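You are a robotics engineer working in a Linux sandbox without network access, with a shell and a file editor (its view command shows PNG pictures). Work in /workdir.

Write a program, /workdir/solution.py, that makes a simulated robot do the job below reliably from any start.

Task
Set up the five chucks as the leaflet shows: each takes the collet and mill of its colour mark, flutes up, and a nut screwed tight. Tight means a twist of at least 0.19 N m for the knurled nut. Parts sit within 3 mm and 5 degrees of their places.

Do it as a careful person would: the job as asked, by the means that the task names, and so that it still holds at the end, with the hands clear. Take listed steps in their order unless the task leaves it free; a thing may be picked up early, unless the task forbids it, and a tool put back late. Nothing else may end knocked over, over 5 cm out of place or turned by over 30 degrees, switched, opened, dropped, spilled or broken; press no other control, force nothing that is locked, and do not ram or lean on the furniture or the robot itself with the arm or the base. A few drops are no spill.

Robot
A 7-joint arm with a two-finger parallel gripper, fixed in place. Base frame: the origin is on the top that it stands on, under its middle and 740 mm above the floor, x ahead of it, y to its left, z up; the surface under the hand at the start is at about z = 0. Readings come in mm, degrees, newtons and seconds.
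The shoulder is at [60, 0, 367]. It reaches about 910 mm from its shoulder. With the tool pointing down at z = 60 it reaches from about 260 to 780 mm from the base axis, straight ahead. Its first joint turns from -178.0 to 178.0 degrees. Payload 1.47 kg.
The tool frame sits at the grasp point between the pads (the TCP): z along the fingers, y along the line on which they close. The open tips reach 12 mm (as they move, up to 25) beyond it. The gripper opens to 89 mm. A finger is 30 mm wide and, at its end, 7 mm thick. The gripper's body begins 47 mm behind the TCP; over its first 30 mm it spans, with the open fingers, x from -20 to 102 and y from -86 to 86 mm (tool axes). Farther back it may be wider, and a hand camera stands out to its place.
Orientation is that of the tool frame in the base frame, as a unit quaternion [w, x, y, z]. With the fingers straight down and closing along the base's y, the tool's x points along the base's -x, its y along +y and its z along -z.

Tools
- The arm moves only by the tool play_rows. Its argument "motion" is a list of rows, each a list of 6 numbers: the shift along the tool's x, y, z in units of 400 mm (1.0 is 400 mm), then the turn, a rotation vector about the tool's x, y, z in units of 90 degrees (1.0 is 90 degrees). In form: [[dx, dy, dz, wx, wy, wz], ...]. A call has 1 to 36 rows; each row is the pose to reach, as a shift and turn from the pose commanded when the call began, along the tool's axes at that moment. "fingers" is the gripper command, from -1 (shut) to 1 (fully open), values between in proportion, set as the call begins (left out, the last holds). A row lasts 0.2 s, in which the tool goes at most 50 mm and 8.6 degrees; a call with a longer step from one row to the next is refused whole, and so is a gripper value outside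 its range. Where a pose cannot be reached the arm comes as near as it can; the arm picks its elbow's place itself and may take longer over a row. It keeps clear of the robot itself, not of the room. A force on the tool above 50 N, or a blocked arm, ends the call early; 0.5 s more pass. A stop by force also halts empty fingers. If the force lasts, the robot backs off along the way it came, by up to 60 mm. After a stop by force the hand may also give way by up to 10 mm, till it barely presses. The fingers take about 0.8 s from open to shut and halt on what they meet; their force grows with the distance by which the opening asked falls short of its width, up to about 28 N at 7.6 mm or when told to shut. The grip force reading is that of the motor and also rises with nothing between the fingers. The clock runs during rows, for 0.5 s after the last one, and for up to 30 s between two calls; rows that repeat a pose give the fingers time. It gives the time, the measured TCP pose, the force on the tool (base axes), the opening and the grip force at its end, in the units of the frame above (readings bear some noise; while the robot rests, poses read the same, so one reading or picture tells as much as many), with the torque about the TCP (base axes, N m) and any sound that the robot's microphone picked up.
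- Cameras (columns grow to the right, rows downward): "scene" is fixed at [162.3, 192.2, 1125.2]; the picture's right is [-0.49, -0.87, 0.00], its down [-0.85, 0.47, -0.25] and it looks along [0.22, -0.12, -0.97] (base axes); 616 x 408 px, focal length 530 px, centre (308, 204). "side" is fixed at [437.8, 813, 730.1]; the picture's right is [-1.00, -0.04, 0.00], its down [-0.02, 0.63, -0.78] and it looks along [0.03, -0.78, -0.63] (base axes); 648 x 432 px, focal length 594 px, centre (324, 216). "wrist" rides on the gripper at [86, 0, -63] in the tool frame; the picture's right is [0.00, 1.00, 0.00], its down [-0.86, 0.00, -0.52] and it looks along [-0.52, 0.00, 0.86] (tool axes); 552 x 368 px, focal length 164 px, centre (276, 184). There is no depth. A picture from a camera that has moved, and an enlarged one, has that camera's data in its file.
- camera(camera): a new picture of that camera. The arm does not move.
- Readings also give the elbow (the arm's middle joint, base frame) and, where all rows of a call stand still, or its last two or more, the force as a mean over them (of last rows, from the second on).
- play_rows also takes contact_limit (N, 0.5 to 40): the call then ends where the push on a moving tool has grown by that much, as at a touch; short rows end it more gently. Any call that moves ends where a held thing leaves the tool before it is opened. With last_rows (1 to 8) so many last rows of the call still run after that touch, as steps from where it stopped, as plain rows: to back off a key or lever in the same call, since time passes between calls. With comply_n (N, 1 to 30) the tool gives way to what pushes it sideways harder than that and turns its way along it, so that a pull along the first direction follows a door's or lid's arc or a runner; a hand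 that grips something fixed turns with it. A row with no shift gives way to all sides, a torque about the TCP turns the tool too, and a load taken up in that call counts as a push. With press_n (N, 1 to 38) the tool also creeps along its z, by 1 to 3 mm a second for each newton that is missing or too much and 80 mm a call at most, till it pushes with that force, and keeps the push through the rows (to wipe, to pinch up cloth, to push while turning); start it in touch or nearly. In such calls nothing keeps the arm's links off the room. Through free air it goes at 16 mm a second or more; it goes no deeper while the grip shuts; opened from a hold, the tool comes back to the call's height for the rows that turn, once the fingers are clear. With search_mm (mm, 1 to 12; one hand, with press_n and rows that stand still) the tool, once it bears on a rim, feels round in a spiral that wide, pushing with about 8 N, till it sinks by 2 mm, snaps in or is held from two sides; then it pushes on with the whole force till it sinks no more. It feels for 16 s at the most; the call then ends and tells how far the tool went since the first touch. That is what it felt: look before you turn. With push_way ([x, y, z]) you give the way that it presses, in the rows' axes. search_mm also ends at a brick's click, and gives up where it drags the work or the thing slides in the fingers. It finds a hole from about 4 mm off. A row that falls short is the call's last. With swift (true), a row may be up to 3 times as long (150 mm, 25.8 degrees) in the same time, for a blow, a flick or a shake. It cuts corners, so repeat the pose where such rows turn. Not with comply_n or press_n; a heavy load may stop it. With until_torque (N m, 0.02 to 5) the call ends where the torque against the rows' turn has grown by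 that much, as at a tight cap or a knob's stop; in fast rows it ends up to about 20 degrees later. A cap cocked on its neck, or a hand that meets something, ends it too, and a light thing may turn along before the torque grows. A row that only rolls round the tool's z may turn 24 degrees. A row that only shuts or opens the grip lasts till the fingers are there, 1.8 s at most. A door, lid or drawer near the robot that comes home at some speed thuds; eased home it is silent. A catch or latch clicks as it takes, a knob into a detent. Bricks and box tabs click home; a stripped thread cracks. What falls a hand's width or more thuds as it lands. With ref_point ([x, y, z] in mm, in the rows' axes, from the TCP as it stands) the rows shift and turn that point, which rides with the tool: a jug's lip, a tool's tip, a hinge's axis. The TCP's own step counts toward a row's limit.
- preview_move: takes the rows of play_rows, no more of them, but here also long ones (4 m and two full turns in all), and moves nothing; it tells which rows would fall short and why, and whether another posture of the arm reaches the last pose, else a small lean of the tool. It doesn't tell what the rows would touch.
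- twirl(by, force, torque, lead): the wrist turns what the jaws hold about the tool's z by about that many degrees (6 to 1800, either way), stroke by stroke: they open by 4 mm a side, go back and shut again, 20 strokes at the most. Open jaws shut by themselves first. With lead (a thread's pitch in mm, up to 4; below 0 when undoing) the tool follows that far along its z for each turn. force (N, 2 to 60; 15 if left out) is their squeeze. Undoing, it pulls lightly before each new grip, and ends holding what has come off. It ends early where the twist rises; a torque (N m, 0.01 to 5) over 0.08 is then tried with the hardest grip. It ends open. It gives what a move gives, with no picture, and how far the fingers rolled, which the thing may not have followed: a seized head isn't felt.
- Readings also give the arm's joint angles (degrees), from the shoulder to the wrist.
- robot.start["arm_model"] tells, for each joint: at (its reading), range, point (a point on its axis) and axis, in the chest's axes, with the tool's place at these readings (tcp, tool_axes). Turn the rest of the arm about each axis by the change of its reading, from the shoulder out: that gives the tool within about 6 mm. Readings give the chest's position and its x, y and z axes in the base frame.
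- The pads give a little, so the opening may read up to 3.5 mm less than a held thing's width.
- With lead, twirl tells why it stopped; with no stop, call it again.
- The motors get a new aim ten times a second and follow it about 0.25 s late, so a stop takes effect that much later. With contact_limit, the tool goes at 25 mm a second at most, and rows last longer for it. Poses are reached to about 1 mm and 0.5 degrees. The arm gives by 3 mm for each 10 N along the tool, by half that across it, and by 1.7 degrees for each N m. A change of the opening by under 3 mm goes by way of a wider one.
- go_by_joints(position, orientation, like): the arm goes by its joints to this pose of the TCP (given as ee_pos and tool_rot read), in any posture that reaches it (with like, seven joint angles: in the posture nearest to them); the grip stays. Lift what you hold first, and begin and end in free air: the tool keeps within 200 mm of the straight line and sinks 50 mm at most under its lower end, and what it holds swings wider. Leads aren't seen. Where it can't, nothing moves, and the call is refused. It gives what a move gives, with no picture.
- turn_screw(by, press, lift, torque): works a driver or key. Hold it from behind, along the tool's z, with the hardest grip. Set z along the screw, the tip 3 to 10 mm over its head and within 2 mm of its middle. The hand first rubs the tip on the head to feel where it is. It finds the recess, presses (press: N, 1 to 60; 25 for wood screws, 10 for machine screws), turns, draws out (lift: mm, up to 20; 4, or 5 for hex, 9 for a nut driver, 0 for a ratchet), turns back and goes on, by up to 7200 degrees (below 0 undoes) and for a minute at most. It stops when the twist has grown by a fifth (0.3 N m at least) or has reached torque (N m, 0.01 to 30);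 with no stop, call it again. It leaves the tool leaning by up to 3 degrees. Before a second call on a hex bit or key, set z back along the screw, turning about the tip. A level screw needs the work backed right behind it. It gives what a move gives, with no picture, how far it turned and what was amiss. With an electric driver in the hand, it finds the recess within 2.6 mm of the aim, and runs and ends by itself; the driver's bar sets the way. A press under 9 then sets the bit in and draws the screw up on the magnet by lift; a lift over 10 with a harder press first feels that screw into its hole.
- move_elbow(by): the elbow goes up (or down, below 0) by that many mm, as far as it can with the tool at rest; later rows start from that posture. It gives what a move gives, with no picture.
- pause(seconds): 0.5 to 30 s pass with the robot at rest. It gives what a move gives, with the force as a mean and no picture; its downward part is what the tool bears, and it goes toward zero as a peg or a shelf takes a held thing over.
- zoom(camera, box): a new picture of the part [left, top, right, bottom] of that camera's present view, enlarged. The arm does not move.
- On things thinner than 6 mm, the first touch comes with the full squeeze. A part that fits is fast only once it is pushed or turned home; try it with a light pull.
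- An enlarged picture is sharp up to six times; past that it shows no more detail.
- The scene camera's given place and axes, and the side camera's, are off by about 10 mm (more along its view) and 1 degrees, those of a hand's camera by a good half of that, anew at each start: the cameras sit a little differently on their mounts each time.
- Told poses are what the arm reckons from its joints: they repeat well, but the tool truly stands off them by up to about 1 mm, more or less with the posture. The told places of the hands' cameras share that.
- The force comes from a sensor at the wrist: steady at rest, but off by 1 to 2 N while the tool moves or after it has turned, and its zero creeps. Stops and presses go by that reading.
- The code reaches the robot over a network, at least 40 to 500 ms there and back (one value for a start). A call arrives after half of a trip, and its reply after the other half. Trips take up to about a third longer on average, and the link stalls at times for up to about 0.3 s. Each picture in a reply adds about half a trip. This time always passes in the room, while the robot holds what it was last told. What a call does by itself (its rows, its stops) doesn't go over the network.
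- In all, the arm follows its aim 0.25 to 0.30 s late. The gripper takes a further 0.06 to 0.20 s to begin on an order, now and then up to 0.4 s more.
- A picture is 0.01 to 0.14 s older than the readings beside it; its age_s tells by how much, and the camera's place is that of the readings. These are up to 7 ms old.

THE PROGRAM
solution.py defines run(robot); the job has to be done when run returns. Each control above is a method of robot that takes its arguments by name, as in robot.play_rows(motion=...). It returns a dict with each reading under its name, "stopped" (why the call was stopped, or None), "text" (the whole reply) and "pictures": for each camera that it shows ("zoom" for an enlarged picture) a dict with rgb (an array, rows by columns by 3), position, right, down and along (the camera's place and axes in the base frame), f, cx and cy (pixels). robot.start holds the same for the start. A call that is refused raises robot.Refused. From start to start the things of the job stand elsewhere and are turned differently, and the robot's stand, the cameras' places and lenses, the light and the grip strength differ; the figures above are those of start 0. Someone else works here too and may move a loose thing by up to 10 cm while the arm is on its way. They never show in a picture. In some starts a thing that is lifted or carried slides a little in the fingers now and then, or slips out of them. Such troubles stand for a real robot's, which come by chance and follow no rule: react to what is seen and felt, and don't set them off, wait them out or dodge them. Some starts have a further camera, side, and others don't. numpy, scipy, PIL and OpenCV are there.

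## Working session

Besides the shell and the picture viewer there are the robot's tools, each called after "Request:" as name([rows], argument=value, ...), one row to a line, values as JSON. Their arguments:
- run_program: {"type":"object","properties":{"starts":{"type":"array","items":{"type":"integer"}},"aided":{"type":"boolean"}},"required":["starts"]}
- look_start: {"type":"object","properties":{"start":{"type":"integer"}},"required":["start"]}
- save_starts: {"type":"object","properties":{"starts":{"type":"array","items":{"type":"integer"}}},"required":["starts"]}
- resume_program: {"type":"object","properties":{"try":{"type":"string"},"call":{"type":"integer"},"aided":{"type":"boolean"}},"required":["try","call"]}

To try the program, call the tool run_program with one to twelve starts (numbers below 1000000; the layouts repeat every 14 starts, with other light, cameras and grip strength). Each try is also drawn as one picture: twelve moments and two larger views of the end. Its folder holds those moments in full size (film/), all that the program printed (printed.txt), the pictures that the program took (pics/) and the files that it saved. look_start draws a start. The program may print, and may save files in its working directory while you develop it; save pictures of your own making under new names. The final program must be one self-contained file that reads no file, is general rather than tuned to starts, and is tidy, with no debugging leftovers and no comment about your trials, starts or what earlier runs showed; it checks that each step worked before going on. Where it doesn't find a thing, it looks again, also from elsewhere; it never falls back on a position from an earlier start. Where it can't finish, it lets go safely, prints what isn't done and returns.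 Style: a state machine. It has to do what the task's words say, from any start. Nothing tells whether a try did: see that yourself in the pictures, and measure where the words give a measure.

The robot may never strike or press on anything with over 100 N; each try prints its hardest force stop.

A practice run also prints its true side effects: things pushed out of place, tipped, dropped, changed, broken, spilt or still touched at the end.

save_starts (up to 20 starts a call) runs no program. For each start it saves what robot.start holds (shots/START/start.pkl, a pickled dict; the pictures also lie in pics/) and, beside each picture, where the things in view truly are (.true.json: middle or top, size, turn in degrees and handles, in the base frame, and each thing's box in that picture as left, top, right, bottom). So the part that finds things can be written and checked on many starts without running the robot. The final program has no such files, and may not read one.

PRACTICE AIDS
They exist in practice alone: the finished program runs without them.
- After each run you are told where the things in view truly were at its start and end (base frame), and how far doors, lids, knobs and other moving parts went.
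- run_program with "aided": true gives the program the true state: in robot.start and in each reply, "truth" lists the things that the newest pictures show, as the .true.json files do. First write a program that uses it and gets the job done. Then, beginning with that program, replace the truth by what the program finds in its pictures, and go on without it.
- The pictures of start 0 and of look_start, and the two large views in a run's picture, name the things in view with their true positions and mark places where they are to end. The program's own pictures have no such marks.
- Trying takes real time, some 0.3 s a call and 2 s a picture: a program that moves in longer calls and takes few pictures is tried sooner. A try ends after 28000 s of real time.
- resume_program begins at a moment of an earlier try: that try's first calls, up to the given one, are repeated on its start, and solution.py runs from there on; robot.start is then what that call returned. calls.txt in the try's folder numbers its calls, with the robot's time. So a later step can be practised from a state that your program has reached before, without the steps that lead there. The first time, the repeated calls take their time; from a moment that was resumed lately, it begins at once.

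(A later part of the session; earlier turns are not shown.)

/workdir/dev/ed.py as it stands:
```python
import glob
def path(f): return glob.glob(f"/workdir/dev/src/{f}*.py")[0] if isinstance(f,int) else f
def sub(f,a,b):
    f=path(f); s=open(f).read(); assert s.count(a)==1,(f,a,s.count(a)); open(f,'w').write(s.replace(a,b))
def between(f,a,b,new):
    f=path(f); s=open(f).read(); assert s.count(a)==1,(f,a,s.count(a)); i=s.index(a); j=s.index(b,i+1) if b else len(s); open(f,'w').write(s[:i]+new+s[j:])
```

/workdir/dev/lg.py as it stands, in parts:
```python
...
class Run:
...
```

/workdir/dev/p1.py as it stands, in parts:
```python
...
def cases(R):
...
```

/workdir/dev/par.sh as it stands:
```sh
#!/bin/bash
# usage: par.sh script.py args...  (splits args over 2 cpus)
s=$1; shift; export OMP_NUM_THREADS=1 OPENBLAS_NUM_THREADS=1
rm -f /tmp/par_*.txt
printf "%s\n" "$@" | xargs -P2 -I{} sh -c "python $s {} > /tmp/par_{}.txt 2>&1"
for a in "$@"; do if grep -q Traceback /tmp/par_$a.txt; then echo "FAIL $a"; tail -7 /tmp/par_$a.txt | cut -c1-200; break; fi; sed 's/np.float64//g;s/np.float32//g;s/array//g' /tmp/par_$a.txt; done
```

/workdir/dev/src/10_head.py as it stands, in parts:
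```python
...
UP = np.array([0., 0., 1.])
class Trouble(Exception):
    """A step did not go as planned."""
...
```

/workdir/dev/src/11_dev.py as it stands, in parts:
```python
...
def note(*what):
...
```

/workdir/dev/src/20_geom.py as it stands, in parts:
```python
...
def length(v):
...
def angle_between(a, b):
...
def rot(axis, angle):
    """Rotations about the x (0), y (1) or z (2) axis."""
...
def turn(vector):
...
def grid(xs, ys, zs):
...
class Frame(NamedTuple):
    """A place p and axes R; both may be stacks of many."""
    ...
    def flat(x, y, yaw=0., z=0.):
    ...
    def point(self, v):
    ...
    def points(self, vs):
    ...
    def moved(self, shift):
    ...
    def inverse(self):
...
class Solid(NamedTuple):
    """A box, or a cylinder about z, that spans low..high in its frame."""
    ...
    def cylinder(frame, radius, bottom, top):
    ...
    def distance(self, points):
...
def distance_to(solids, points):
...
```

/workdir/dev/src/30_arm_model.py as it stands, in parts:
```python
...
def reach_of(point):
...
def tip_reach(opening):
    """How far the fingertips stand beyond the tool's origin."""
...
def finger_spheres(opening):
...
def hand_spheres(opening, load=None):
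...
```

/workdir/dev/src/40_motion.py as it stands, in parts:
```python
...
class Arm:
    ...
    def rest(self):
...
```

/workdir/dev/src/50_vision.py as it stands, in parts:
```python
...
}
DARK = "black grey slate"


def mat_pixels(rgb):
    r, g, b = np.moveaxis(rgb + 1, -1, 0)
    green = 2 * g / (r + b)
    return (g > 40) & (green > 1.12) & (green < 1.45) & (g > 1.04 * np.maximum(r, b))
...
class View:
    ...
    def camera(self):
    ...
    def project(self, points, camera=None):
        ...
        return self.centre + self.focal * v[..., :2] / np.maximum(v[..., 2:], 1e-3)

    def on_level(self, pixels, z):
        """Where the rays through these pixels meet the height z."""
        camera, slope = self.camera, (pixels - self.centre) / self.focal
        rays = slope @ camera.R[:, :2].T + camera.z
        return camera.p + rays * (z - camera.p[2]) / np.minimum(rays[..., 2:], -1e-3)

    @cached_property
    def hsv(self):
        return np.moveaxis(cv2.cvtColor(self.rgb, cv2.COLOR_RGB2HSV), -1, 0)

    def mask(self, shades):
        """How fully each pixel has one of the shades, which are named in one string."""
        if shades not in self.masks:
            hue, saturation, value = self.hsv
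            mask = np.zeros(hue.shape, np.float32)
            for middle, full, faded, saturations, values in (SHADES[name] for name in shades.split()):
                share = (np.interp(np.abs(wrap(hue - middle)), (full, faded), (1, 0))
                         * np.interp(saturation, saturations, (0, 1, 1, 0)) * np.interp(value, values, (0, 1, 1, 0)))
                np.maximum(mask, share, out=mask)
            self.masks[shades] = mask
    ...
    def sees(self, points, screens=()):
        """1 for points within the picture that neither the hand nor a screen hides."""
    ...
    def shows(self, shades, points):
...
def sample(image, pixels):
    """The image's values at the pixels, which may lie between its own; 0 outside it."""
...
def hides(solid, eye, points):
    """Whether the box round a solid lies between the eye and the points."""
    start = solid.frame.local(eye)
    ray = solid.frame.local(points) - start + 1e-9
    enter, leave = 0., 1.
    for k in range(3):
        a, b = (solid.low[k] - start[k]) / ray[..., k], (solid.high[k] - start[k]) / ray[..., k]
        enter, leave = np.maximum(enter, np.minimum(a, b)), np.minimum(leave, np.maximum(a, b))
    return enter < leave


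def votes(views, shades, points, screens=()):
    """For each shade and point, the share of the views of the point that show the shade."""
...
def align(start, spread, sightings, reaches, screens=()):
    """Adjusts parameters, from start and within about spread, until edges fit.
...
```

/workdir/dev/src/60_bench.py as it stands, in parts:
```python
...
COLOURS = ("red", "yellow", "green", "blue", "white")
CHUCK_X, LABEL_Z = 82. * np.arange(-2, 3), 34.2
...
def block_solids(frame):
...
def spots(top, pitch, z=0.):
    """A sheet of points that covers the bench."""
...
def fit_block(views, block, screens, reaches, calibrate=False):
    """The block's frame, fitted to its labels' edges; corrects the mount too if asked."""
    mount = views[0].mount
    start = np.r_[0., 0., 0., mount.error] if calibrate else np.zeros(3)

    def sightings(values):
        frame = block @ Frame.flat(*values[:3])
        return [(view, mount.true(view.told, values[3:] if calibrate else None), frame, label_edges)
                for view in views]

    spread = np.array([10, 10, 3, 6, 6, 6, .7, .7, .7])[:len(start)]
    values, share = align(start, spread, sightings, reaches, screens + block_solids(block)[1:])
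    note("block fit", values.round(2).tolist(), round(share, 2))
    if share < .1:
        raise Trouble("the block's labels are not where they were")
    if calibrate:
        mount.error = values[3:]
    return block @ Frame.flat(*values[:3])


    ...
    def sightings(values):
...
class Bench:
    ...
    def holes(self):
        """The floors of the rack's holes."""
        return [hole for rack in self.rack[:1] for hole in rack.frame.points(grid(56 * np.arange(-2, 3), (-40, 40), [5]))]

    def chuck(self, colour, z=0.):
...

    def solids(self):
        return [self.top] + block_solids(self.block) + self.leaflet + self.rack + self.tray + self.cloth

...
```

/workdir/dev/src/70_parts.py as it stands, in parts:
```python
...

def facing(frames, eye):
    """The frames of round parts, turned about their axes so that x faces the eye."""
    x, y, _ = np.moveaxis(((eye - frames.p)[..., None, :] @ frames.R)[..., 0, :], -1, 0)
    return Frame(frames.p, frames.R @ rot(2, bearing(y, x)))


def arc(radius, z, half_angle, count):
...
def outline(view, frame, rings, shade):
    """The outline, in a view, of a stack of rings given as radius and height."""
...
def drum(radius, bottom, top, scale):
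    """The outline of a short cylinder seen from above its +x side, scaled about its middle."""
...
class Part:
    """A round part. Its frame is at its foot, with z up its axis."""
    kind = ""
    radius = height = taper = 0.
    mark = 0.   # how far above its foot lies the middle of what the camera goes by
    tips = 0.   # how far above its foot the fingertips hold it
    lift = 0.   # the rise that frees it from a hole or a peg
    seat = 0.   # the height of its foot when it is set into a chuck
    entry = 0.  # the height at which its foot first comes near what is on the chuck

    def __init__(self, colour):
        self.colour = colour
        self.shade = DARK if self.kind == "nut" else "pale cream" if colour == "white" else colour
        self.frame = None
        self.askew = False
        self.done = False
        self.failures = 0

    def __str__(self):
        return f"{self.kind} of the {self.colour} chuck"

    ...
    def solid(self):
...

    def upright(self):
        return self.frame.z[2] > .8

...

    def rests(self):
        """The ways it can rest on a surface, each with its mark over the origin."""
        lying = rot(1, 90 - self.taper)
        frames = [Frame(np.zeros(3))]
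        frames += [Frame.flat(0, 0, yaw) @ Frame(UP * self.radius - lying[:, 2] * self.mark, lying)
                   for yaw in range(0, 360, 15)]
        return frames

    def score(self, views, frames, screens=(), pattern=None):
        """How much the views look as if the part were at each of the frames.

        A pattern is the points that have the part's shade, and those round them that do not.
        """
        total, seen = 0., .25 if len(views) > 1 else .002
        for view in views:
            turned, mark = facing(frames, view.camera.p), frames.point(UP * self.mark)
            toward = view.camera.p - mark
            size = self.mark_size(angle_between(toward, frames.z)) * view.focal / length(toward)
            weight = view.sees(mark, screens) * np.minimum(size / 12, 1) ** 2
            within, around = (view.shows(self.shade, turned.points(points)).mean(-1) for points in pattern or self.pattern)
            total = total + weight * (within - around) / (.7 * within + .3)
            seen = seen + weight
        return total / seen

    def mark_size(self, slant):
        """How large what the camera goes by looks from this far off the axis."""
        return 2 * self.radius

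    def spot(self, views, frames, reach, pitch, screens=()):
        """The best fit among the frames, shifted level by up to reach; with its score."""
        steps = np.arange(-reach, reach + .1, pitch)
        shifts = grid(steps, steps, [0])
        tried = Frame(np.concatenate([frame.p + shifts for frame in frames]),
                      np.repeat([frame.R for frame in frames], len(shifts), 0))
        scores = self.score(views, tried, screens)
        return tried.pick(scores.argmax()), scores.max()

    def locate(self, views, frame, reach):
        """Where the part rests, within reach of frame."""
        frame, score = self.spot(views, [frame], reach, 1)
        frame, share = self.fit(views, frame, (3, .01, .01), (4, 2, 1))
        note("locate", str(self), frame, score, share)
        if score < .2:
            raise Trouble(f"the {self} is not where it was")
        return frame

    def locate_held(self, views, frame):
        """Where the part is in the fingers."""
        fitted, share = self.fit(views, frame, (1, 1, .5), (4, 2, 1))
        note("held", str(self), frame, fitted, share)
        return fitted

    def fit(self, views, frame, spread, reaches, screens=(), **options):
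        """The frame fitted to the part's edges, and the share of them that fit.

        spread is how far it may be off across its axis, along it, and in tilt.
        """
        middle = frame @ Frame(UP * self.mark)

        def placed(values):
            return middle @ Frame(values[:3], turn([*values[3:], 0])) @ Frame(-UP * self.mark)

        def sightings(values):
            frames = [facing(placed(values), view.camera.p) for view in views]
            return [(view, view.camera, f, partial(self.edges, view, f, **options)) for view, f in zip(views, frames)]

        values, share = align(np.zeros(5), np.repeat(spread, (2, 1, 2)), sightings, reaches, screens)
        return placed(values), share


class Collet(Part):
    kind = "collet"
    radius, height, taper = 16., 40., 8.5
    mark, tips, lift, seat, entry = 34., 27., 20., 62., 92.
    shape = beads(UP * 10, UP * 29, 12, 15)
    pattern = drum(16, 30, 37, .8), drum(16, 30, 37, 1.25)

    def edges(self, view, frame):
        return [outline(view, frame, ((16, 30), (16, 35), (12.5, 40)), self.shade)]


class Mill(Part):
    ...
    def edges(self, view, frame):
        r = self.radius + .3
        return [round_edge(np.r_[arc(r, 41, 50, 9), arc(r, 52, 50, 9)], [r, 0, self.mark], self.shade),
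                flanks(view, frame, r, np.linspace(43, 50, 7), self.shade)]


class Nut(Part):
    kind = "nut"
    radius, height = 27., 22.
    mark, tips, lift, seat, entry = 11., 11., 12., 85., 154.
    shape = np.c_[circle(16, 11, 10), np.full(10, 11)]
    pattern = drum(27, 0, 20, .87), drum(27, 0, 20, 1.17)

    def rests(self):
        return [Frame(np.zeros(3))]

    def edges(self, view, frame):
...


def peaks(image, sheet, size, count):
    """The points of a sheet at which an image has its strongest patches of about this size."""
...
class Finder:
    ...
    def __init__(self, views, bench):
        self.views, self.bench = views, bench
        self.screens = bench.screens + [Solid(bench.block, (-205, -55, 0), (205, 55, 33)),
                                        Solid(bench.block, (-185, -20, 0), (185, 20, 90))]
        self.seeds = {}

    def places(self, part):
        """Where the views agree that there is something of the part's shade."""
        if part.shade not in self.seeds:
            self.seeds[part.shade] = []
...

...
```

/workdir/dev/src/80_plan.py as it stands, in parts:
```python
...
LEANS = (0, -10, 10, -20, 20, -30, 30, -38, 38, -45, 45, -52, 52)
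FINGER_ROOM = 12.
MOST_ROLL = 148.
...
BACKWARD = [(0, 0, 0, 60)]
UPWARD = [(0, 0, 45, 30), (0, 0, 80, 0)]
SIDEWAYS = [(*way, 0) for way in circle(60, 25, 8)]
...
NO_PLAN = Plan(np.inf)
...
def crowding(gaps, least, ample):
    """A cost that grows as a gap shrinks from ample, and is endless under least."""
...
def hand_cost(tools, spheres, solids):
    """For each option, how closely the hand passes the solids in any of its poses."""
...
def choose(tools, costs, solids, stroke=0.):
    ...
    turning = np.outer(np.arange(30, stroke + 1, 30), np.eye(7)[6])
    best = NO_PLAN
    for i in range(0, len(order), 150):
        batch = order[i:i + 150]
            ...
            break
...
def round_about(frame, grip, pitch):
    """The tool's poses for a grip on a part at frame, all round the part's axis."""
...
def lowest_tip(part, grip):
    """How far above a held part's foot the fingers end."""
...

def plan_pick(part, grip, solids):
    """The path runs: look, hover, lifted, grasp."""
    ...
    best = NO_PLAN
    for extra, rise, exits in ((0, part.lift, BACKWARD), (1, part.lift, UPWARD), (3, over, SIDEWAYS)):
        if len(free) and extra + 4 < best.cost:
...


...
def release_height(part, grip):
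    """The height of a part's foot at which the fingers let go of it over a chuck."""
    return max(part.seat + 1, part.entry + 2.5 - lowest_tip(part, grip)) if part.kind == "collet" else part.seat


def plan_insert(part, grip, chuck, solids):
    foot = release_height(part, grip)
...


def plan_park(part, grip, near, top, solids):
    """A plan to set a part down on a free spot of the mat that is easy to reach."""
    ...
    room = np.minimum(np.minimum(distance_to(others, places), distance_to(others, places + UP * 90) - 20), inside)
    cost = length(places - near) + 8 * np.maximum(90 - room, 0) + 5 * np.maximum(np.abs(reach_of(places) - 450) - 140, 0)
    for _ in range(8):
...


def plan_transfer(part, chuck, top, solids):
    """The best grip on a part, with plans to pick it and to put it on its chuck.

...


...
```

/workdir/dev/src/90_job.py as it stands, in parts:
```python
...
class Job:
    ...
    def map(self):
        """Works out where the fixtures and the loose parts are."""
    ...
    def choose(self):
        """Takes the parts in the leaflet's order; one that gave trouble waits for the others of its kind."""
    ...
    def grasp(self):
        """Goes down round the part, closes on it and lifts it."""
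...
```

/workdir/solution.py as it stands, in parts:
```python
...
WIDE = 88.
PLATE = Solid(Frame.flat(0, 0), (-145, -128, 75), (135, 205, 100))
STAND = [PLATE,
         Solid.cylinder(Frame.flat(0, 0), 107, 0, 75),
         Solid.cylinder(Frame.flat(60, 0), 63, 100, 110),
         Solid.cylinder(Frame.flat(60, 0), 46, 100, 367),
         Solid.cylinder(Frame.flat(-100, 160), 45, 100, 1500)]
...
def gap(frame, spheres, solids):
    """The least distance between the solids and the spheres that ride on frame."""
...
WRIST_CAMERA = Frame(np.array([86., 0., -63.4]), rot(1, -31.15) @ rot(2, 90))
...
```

```bash
cd /workdir/dev && python - <<'E'
from ed import *
# ---- bench
sub(60,"    if share < .1:","    if share < .4:")
sub(60,'''    def solids(self):
        return [self.top]''','''    def block_stands(self, view, screens):
        """Whether a view shows the labels where they should be, and no mat where the block should."""
        screens = screens + self.screens + [Solid.cylinder(self.chuck(colour), radius, 35, top) for colour in COLOURS
                                            for radius, top in ((29, 60), (24, 102), (7, 150))]

        def share(points, amiss):
            seen = view.sees(points, screens)
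            return (seen * amiss).sum() / (seen.sum() + 3)

        labels = [self.block.points(grid((x - 22, x + 22), (-43, -55), [LABEL_Z])) for x in CHUCK_X]
        blank = [view.shows(shade_of(colour), points) < .3 for colour, points in zip(self.colours, labels)]
        sides = [grid(np.linspace(-200, 200, 21), [y], [LABEL_Z]) for y in (-55, 55)]
        sides += [grid([x], np.linspace(-50, 50, 11), [LABEL_Z]) for x in (-204, 204)]
        return (share(np.concatenate(labels), np.concatenate(blank)) < .45
                and all(share(side, view.shows("mat", side)) < .25 for side in map(self.block.points, sides)))

    def covers(self):
        """What may hide a loose part from the camera."""
        return self.screens + [Solid(self.block, (-205, -55, 0), (205, 55, 33)),
                               Solid(self.block, (-185, -20, 0), (185, 20, 90))]

    def unseen(self, views, detail):
        """The places within reach that too few views show at this many pixels a mm."""
        places = spots(self.top, 25, 20).reshape(-1, 3)
        places[block_solids(self.block)[0].distance(places) < 0, 2] += LABEL_Z
        room = np.minimum(distance_to(self.covers() + self.leaflet + self.cloth, places), PLATE.distance(places + UP * 60))
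        places = places[(room > 15) & (reach_of(places) < 880) & (self.inset(places) > 10)]
        seen = sum(view.sees(places, self.covers()) * np.minimum(view.focal / length(places - view.camera.p) / detail, 1) ** 2
                   for view in views)
        return places[seen < 1.3]

    def inset(self, places):
        """How far the places lie within the bench's edge."""
        return -Solid(self.top.frame, (*self.top.low[:2], -1e4), (*self.top.high[:2], 1e4)).distance(places)

    def solids(self):
        return [self.top]''')
sub(60,"(-40, 40), [5]","(-39, 39), [5]")
sub(50,'''DARK = "black grey slate"
''','''DARK = "black grey slate"


def shade_of(colour):
    return "pale cream" if colour == "white" else colour
''')
# ---- parts
between(70,"    def __init__(self, colour):\n        self.colour = colour","    def __str__",'''    def __init__(self, colour):
        self.colour = colour
        self.shades = [shade_of(colour)]
        self.frame = None
        self.done = False
        self.failures = 0

''')
between(70,"    def upright(self):","    def rests(self):\n        \"\"\"The ways",'''    def tilt(self):
        return angle_between(self.frame.z, UP)

    def grip(self, lean=0., higher=0.):
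        """The tool's frame in the part's; a positive lean raises the camera's side.

        On a lying part, the fingers' lower corners reach only a little past its axis.
        """
        axes = rot(1, -lean) @ rot(0, 180)
        if self.tilt() < LYING:
            across, height = -np.clip(lean / 4, -7, 7), self.tips - lean ** 2 / 800
        else:
            past = min(self.radius - 1.5, 7) / np.cos(np.radians(lean))
            across, height = np.sign(lean) * (15 - past), self.tips + 2
        return Frame(UP * (height + higher) - axes @ [across, 0, tip_reach(2 * self.radius)], axes)

''')
between(70,"            within, around = (view","            seen = seen + weight",'''            pixels = [view.project(turned.points(points)) for points in pattern or self.pattern]
            within, around = (np.array([sample(view.mask(shade), at).mean(-1) for shade in self.shades]) for at in pixels)
            total = total + weight * ((within - around) / (.7 * within + .3)).max(0)
''')
between(70,"    def locate(self, views, frame, reach):","    def fit(self",'''    def locate(self, views, frame, reach):
        """Where the part rests, within reach of frame."""
        frame, score = self.spot(views, [frame], reach, 1)
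        frame, share = self.fit(views, frame, (3, 3, .01, .01, .01))
        note("locate", self.kind, self.colour, frame, score, share)
        if score < self.least_score:
            raise Trouble(f"the {self} is not where it was")
        return frame

    def locate_held(self, views, frame):
        """Where the part is in the fingers."""
        slid, score = self.slide(views, frame, np.arange(-20, 10), self.pattern)
        fitted, share = self.fit(views, frame.moved(frame.z * slid), (1, 1, .01, .01, .01))
        note("held", self.kind, self.colour, frame, fitted, slid, score, share)
        return fitted if share > .4 else frame

    def slide(self, views, frame, shifts, pattern):
        """The least of the shifts along its axis at which the part fits well; with the score."""
        frames = Frame(frame.p + np.outer(shifts, frame.z), np.tile(frame.R, (len(shifts), 1, 1)))
        scores = self.score(views, frames, pattern=pattern)
        return min(shifts[scores > scores.max() - .25], key=abs), scores.max()

    def examine(self, views, frame, level, screens):
        """How the part rests near frame, on a surface at this level, going by close views."""
        mark = frame.point(UP * self.mark)
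        frames = [frame] + [rest.moved([*mark[:2], level]) for rest in self.rests()]
        frame, score = self.spot(views, frames, 12, 1.5, screens)
        frame, share = self.fit(views, frame, (3, 3, 3, 8, 8), screens)
        note("examine", self.kind, self.colour, frame, score, share)
        if score < .5:
            raise Trouble(f"the {self} is not there")
        return Frame(frame.p) if angle_between(frame.z, UP) < ASKEW else frame

''')
between(70,"    def fit(self","        def sightings(values):\n            frames",'''    def fit(self, views, frame, spread, screens=()):
        """The frame fitted to the part's edges, and the share of them that fit.

        spread is how far it may be off along the base's axes and in its two tilts.
        """
        middle = frame @ Frame(UP * self.mark)

        def placed(values):
            return middle.moved(values[:3]) @ Frame(np.zeros(3), turn([*values[3:], 0])) @ Frame(-UP * self.mark)

''')
sub(70,"partial(self.edges, view, f, **options)","partial(self.edges, view, f)")
sub(70,"align(np.zeros(5), np.repeat(spread, (2, 1, 2)), sightings, reaches, screens)","align(np.zeros(5), np.array(spread), sightings, (4, 3, 2, 1), screens)")
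sub(70,'''    entry = 0.  # the height at which its foot first comes near what is on the chuck
''','''    entry = 0.  # the height at which its foot first comes near what is on the chuck
    least_score = .35
''')
sub(70,"    pattern = drum(16, 30, 37, .8), drum(16, 30, 37, 1.25)\n","    pattern = seated_pattern = drum(16, 30, 37, .8), drum(16, 30, 37, 1.25)\n")
sub(70,"(12.5, 40)), self.shade)]","(12.5, 40)), self.shades[0])]")
sub(70,"[r, 0, self.mark], self.shade),","[r, 0, self.mark], self.shades[0]),")
sub(70,"np.linspace(43, 50, 7), self.shade)]","np.linspace(43, 50, 7), self.shades[0])]")
sub(70,'''    def mark_size(self, slant):
        return np.minimum''','''    @cached_property
    def seated_pattern(self):
        return [np.concatenate([arc(self.radius, z, 40, 5) for z in heights]) for heights in ((43, 46, 49), (55, 57, 59))]

    def mark_size(self, slant):
        return np.minimum''')
between(70,"    def rests(self):\n        return [Frame(np.zeros(3))]","    def edges(self, view, frame):\n        return [outline(view, frame, ((27",'''    least_score = .2

    def __init__(self, colour):
        super().__init__(colour)
        self.shades = [DARK, DARK + " pale"]  # its top may mirror a lamp

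    def rests(self):
        return [Frame(np.zeros(3))]

    def locate(self, views, frame, reach):
        """A nut may rest askew, with one side on a peg or an edge."""
        frame = super().locate(views, frame, reach)
        tilted, share = self.fit(views, frame, (3, 3, 3, 5, 5))
        return tilted if angle_between(tilted.z, UP) > ASKEW and share > .4 else frame

''')
sub(70,"drum(27, 0, 20, 1.17)\n\n    least","drum(27, 0, 20, 1.17)\n    least")
sub(70,"def facing(frames, eye):",'''ASKEW, LYING = 5., 50.


def facing(frames, eye):''')
between(70,"        self.screens = bench.screens + [Solid","        self.seeds = {}","        self.screens = bench.covers()\n")
between(70,"        if part.shade not in self.seeds:",None,'''        shade = part.shades[0]
        if shade not in self.seeds:
            self.seeds[shade] = []
            for z in (12, 35, 51):
                sheet = spots(self.bench.top, 3, z)
                image = votes(self.views, [shade], sheet, self.screens)[0]
                self.seeds[shade] += list(peaks(image, sheet, 6 if part.kind == "nut" else 2.5, 20))
        return self.seeds[shade] + [hole + UP * part.mark for hole in self.bench.holes()]

    def candidates(self, part):
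        """Scores and frames at which the part may be, the likeliest first."""
        found, fixtures = [], block_solids(self.bench.block) + self.bench.leaflet[:1] + STAND
        for seed in self.places(part):
            level = self.bench.level(seed)
            views = [view for view in self.views if view.sees(seed, self.screens) > 0]
            frames = [rest.moved([*seed[:2], level]) for rest in part.rests()]
            if part.kind != "nut" and any(length(hole - seed * [1, 1, 0]) < 10 for hole in self.bench.holes()):
                frames[0] = Frame.flat(*seed[:2], z=5)
            frames = [frame for frame in frames if abs(frame.point(UP * part.mark)[2] - seed[2]) < 13]
            if frames and views:
                frame, _ = part.spot(views, frames, 6, 3, self.screens)
                frame, score = part.spot(views, [frame], 4, 1, self.screens)
                score -= .2 * (angle_between(frame.z, UP) > LYING) + .15 * (level > 30)
                if score > .1 and gap(frame, part.shape, fixtures) > -4:
                    found.append((score, frame))
        distinct = []
        for score, frame in sorted(found, key=lambda entry: -entry[0]):
            if all(length(frame.point(UP * part.mark) - other.point(UP * part.mark)) > 35 for _, other in distinct):
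                distinct.append((score, frame))
        return distinct


''')
sub(70,"total, seen = 0., .25 if len(views) > 1 else .002","total, seen = 0., doubt")
sub(70,"def score(self, views, frames, screens=(), pattern=None):","def score(self, views, frames, screens=(), pattern=None, doubt=.002):")
sub(70,'''those round them that do not.
''','''those round them that do not.
        doubt is the weight of a view that shows nothing, which is counted in as well.
''')
sub(70,"def spot(self, views, frames, reach, pitch, screens=()):","def spot(self, views, frames, reach, pitch, screens=(), doubt=.002):")
sub(70,"scores = self.score(views, tried, screens)","scores = self.score(views, tried, screens, doubt=doubt)")
sub(70,"part.spot(views, frames, 6, 3, self.screens)","part.spot(views, frames, 6, 3, self.screens, doubt=.25)")
sub(70,"part.spot(views, [frame], 4, 1, self.screens)","part.spot(views, [frame], 4, 1, self.screens, doubt=.25)")
# ---- plans
sub(80,"FINGER_ROOM = 12.","LYING_LEANS = (-45, -38, -52, 52, 60, -60, 68)\nFINGER_ROOM = 12.")
between(80,"def plan_pick(","    best = NO_PLAN\n    for extra, rise",'''def plan_pick(part, grip, solids, slack):
    """The path runs: look, hover, lifted, grasp. Slack lets the palm pass that much closer."""
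    width = 2 * part.radius
    empty = np.r_[hand_spheres(width + FINGER_ROOM), finger_spheres(width)]
    laden = hand_spheres(width, part.spheres(grip.inverse()) - [0, 0, 0, 3])
    for spheres in (empty, laden):
        spheres[spheres[:, 2] < -30, 3] -= slack
    grasps = round_about(facing(part.frame, part.frame.p + [1, 0, 1e3]), grip, 3.75)
    level = np.abs(grasps.R[:, 2, 1]) < (.05 if part.tilt() > LYING else .3)
    free = np.flatnonzero(level & np.isfinite(hand_cost([grasps], empty, solids)))
    lift = max(part.lift, part.entry + 8 - part.frame.p[2]) if part.frame.p[2] > 55 else part.lift
    over = max(lift, part.height + 3 - lowest_tip(part, grip))
''')
sub(80,"((0, part.lift, BACKWARD), (1, part.lift, UPWARD), (3, over, SIDEWAYS))","((0, lift, BACKWARD), (1, lift, UPWARD), (3, over, SIDEWAYS))")
between(80,"    return max(part.seat + 1, part.entry","def plan_insert",'''    return part.seat if part.kind == "nut" else max(part.seat, part.entry + 2.5 - lowest_tip(part, grip))


''')
between(80,"def plan_park(","    cost = length(places - near)",'''def plan_park(part, grip, near, bench, solids):
    """A plan to set a part down on a free spot of the mat that is easy to reach."""
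    places = spots(bench.top, 20, 15).reshape(-1, 3)
    others = [solid for solid in solids if solid is not bench.top]
    room = np.min([distance_to(others, places), distance_to(others, places + UP * 90) - 20, bench.inset(places)], 0)
''')
between(80,"def plan_transfer(",None,'''def plan_transfer(part, bench, solids):
    """The best grip on a part with which it can also be set down, and a plan to pick it.

    A nut has to be held squarely, so one that cannot be picked up so is only moved
    to a better spot; the last value tells whether that is the case.
    """
    lying = part.tilt() > LYING
    for slack in (0, 3, 6):
        best, least = None, np.inf
        for higher, lean in product((0, 3.5), LYING_LEANS if lying else LEANS):
            grip = part.grip(lean, higher)
            parking = part.kind == "nut" and (lean != 0 or part.tilt() > ASKEW)
            cost = (lean / (40 if lying else 18)) ** 2 + 2 * bool(lean) + 2 * higher + 4 * parking
            pick = plan_pick(part, grip, solids, slack) if cost < least else NO_PLAN
            if cost + pick.cost < least:
                place = (plan_park(part, grip, part.frame.p, bench, solids) if parking
                         else plan_insert(part, grip, bench.chuck(part.colour), solids))
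                if place.path:
                    best, least = (grip, pick, parking), cost + pick.cost
        if best:
            return best
    raise Trouble(f"the hand cannot get at the {part}")


def plan_look(points, distance, slants, headings, rolls, solids, screens):
    """A plan to aim the camera at the points, past the screens.

    Its line of sight is off the vertical by one of the slants, toward one of the
    headings; the camera's side of the hand is turned to one of the rolls.
    """
    slant, heading, roll = grid(slants, headings, rolls).T
    axes = rot(2, heading) @ rot(1, -slant) @ rot(2, roll - heading) @ rot(1, -20) @ rot(0, 180)
    tools = Frame(points.mean(0) - axes @ (WRIST_CAMERA.p + distance * rot(1, -20)[:, 2]), axes)
    eyes = tools.point(WRIST_CAMERA.p)[:, None]
    hidden = np.any([hides(screen, eyes, points) for screen in screens], 0).mean(1)
    costs = crowding(gap(tools, hand_spheres(WIDE), solids), 25, 60) + np.where(hidden > .7, np.inf, 20 * hidden)
    costs += ((slant - slants[0]) / 10) ** 2 + ((heading - headings[0]) / 25) ** 2 + ((roll - rolls[0]) / 20) ** 2
    return choose([tools], costs, solids)


''')
sub(50,"a, b = (solid.low[k] - start[k]) / ray[..., k], (solid.high[k] - start[k]) / ray[..., k]","a, b = ((bound[k] - start[..., k]) / ray[..., k] for bound in (solid.low, solid.high))")
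E
cat > c4.py <<'E'
from p1 import *
for s in sys.argv[1:]:
    R=Run(s); o={}
    for c in cases(R):
        p=c['part']
        if c['held']:
            v=[R.view(c['i'])]; d,sc=p.slide(v,c['frame'],np.arange(-20,10),p.pattern); sl=angle_between(v[0].camera.p-c['frame'].point(UP*p.mark),UP)
            if d or sc<.7: o.setdefault('held',[]).append('%s%s %d/%.1f@%d'%(p.kind[0],p.colour[0],d,sc,sl))
        elif c['state']=='VERIFY' and p.kind!='nut':
            v=[R.view(c['i'])]; sl=angle_between(v[0].camera.p-c['frame'].point(UP*p.mark),UP)
            d,sc=p.slide(v,c['frame'],np.arange(0,36),p.seated_pattern); d2,_=p.slide(v,c['frame'].moved(-UP*10),np.arange(0,36),p.seated_pattern)
            o.setdefault(p.kind,[]).append('%s %d,%d/%.1f@%d'%(p.colour[0],d,d2,sc,sl))
    for k,v in o.items(): print(s,k,' | '.join(v))
E
./par.sh c4.py 010_4 010_3 010_13 010_2 010_7 010_8
```

```text
010_4 collet r 0,1/1.0@36 | b 0,2/0.9@35 | y 0,2/1.0@36 | w 0,0/0.6@8
010_4 mill r 1,11/1.0@31 | b 0,8/1.0@31 | w 0,7/0.9@25 | y 0,8/0.9@25
010_3 collet g 0,1/1.0@32 | y 0,1/0.9@31 | r 0,0/0.9@18 | w 0,6/0.8@25 | b 0,4/1.0@53
010_3 mill r 0,8/1.0@27 | b 1,11/1.0@27 | g 0,9/1.0@28 | w 0,6/0.8@27 | y 0,10/0.7@27
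010_3 held nb 0/0.6@44 | nr 0/0.6@44 | ng 0/0.5@44
010_13 collet y 0,2/1.0@33 | g 0,3/1.0@32 | r 0,2/1.0@32 | b 0,1/1.0@32
010_2 collet g 0,1/0.9@31 | b 0,0/1.0@32 | y 0,1/1.0@31 | r 0,1/1.0@31 | w 0,7/0.7@31
010_2 held cw 0/0.6@44 | nr 0/0.6@43 | ny 1/0.7@43 | nb 1/0.6@43 | ng 0/0.6@43 | nw 0/0.6@43
010_2 mill r 0,9/1.0@27 | b 0,7/1.0@21 | g 0,7/0.9@21 | w 0,9/0.7@16 | y 0,6/0.5@10
010_7 collet g 0,2/1.0@34 | r 0,2/1.0@34 | y 0,3/1.0@34 | b 0,2/1.0@34 | w 0,0/0.7@14
010_7 mill r 0,9/1.0@29 | b 0,8/1.0@28 | g 0,9/1.0@29 | w 0,6/0.9@23 | y 30,11/0.9@24
010_7 held nb 0/0.7@49 | ny 2/0.7@49
010_8 collet r 0,0/1.0@35 | w 0,5/0.6@35 | g 0,4/1.0@42 | b 0,8/0.9@64 | y 0,4/1.0@49
010_8 mill w 0,7/0.9@31 | g 0,10/1.0@36 | r 0,9/1.0@49 | b 0,8/1.0@42 | y 0,10/0.8@30
010_8 held nw 0/0.7@47 | ng 0/0.6@47 | nb 0/0.7@47 | ny 0/0.6@47 | nr 0/0.5@47
```

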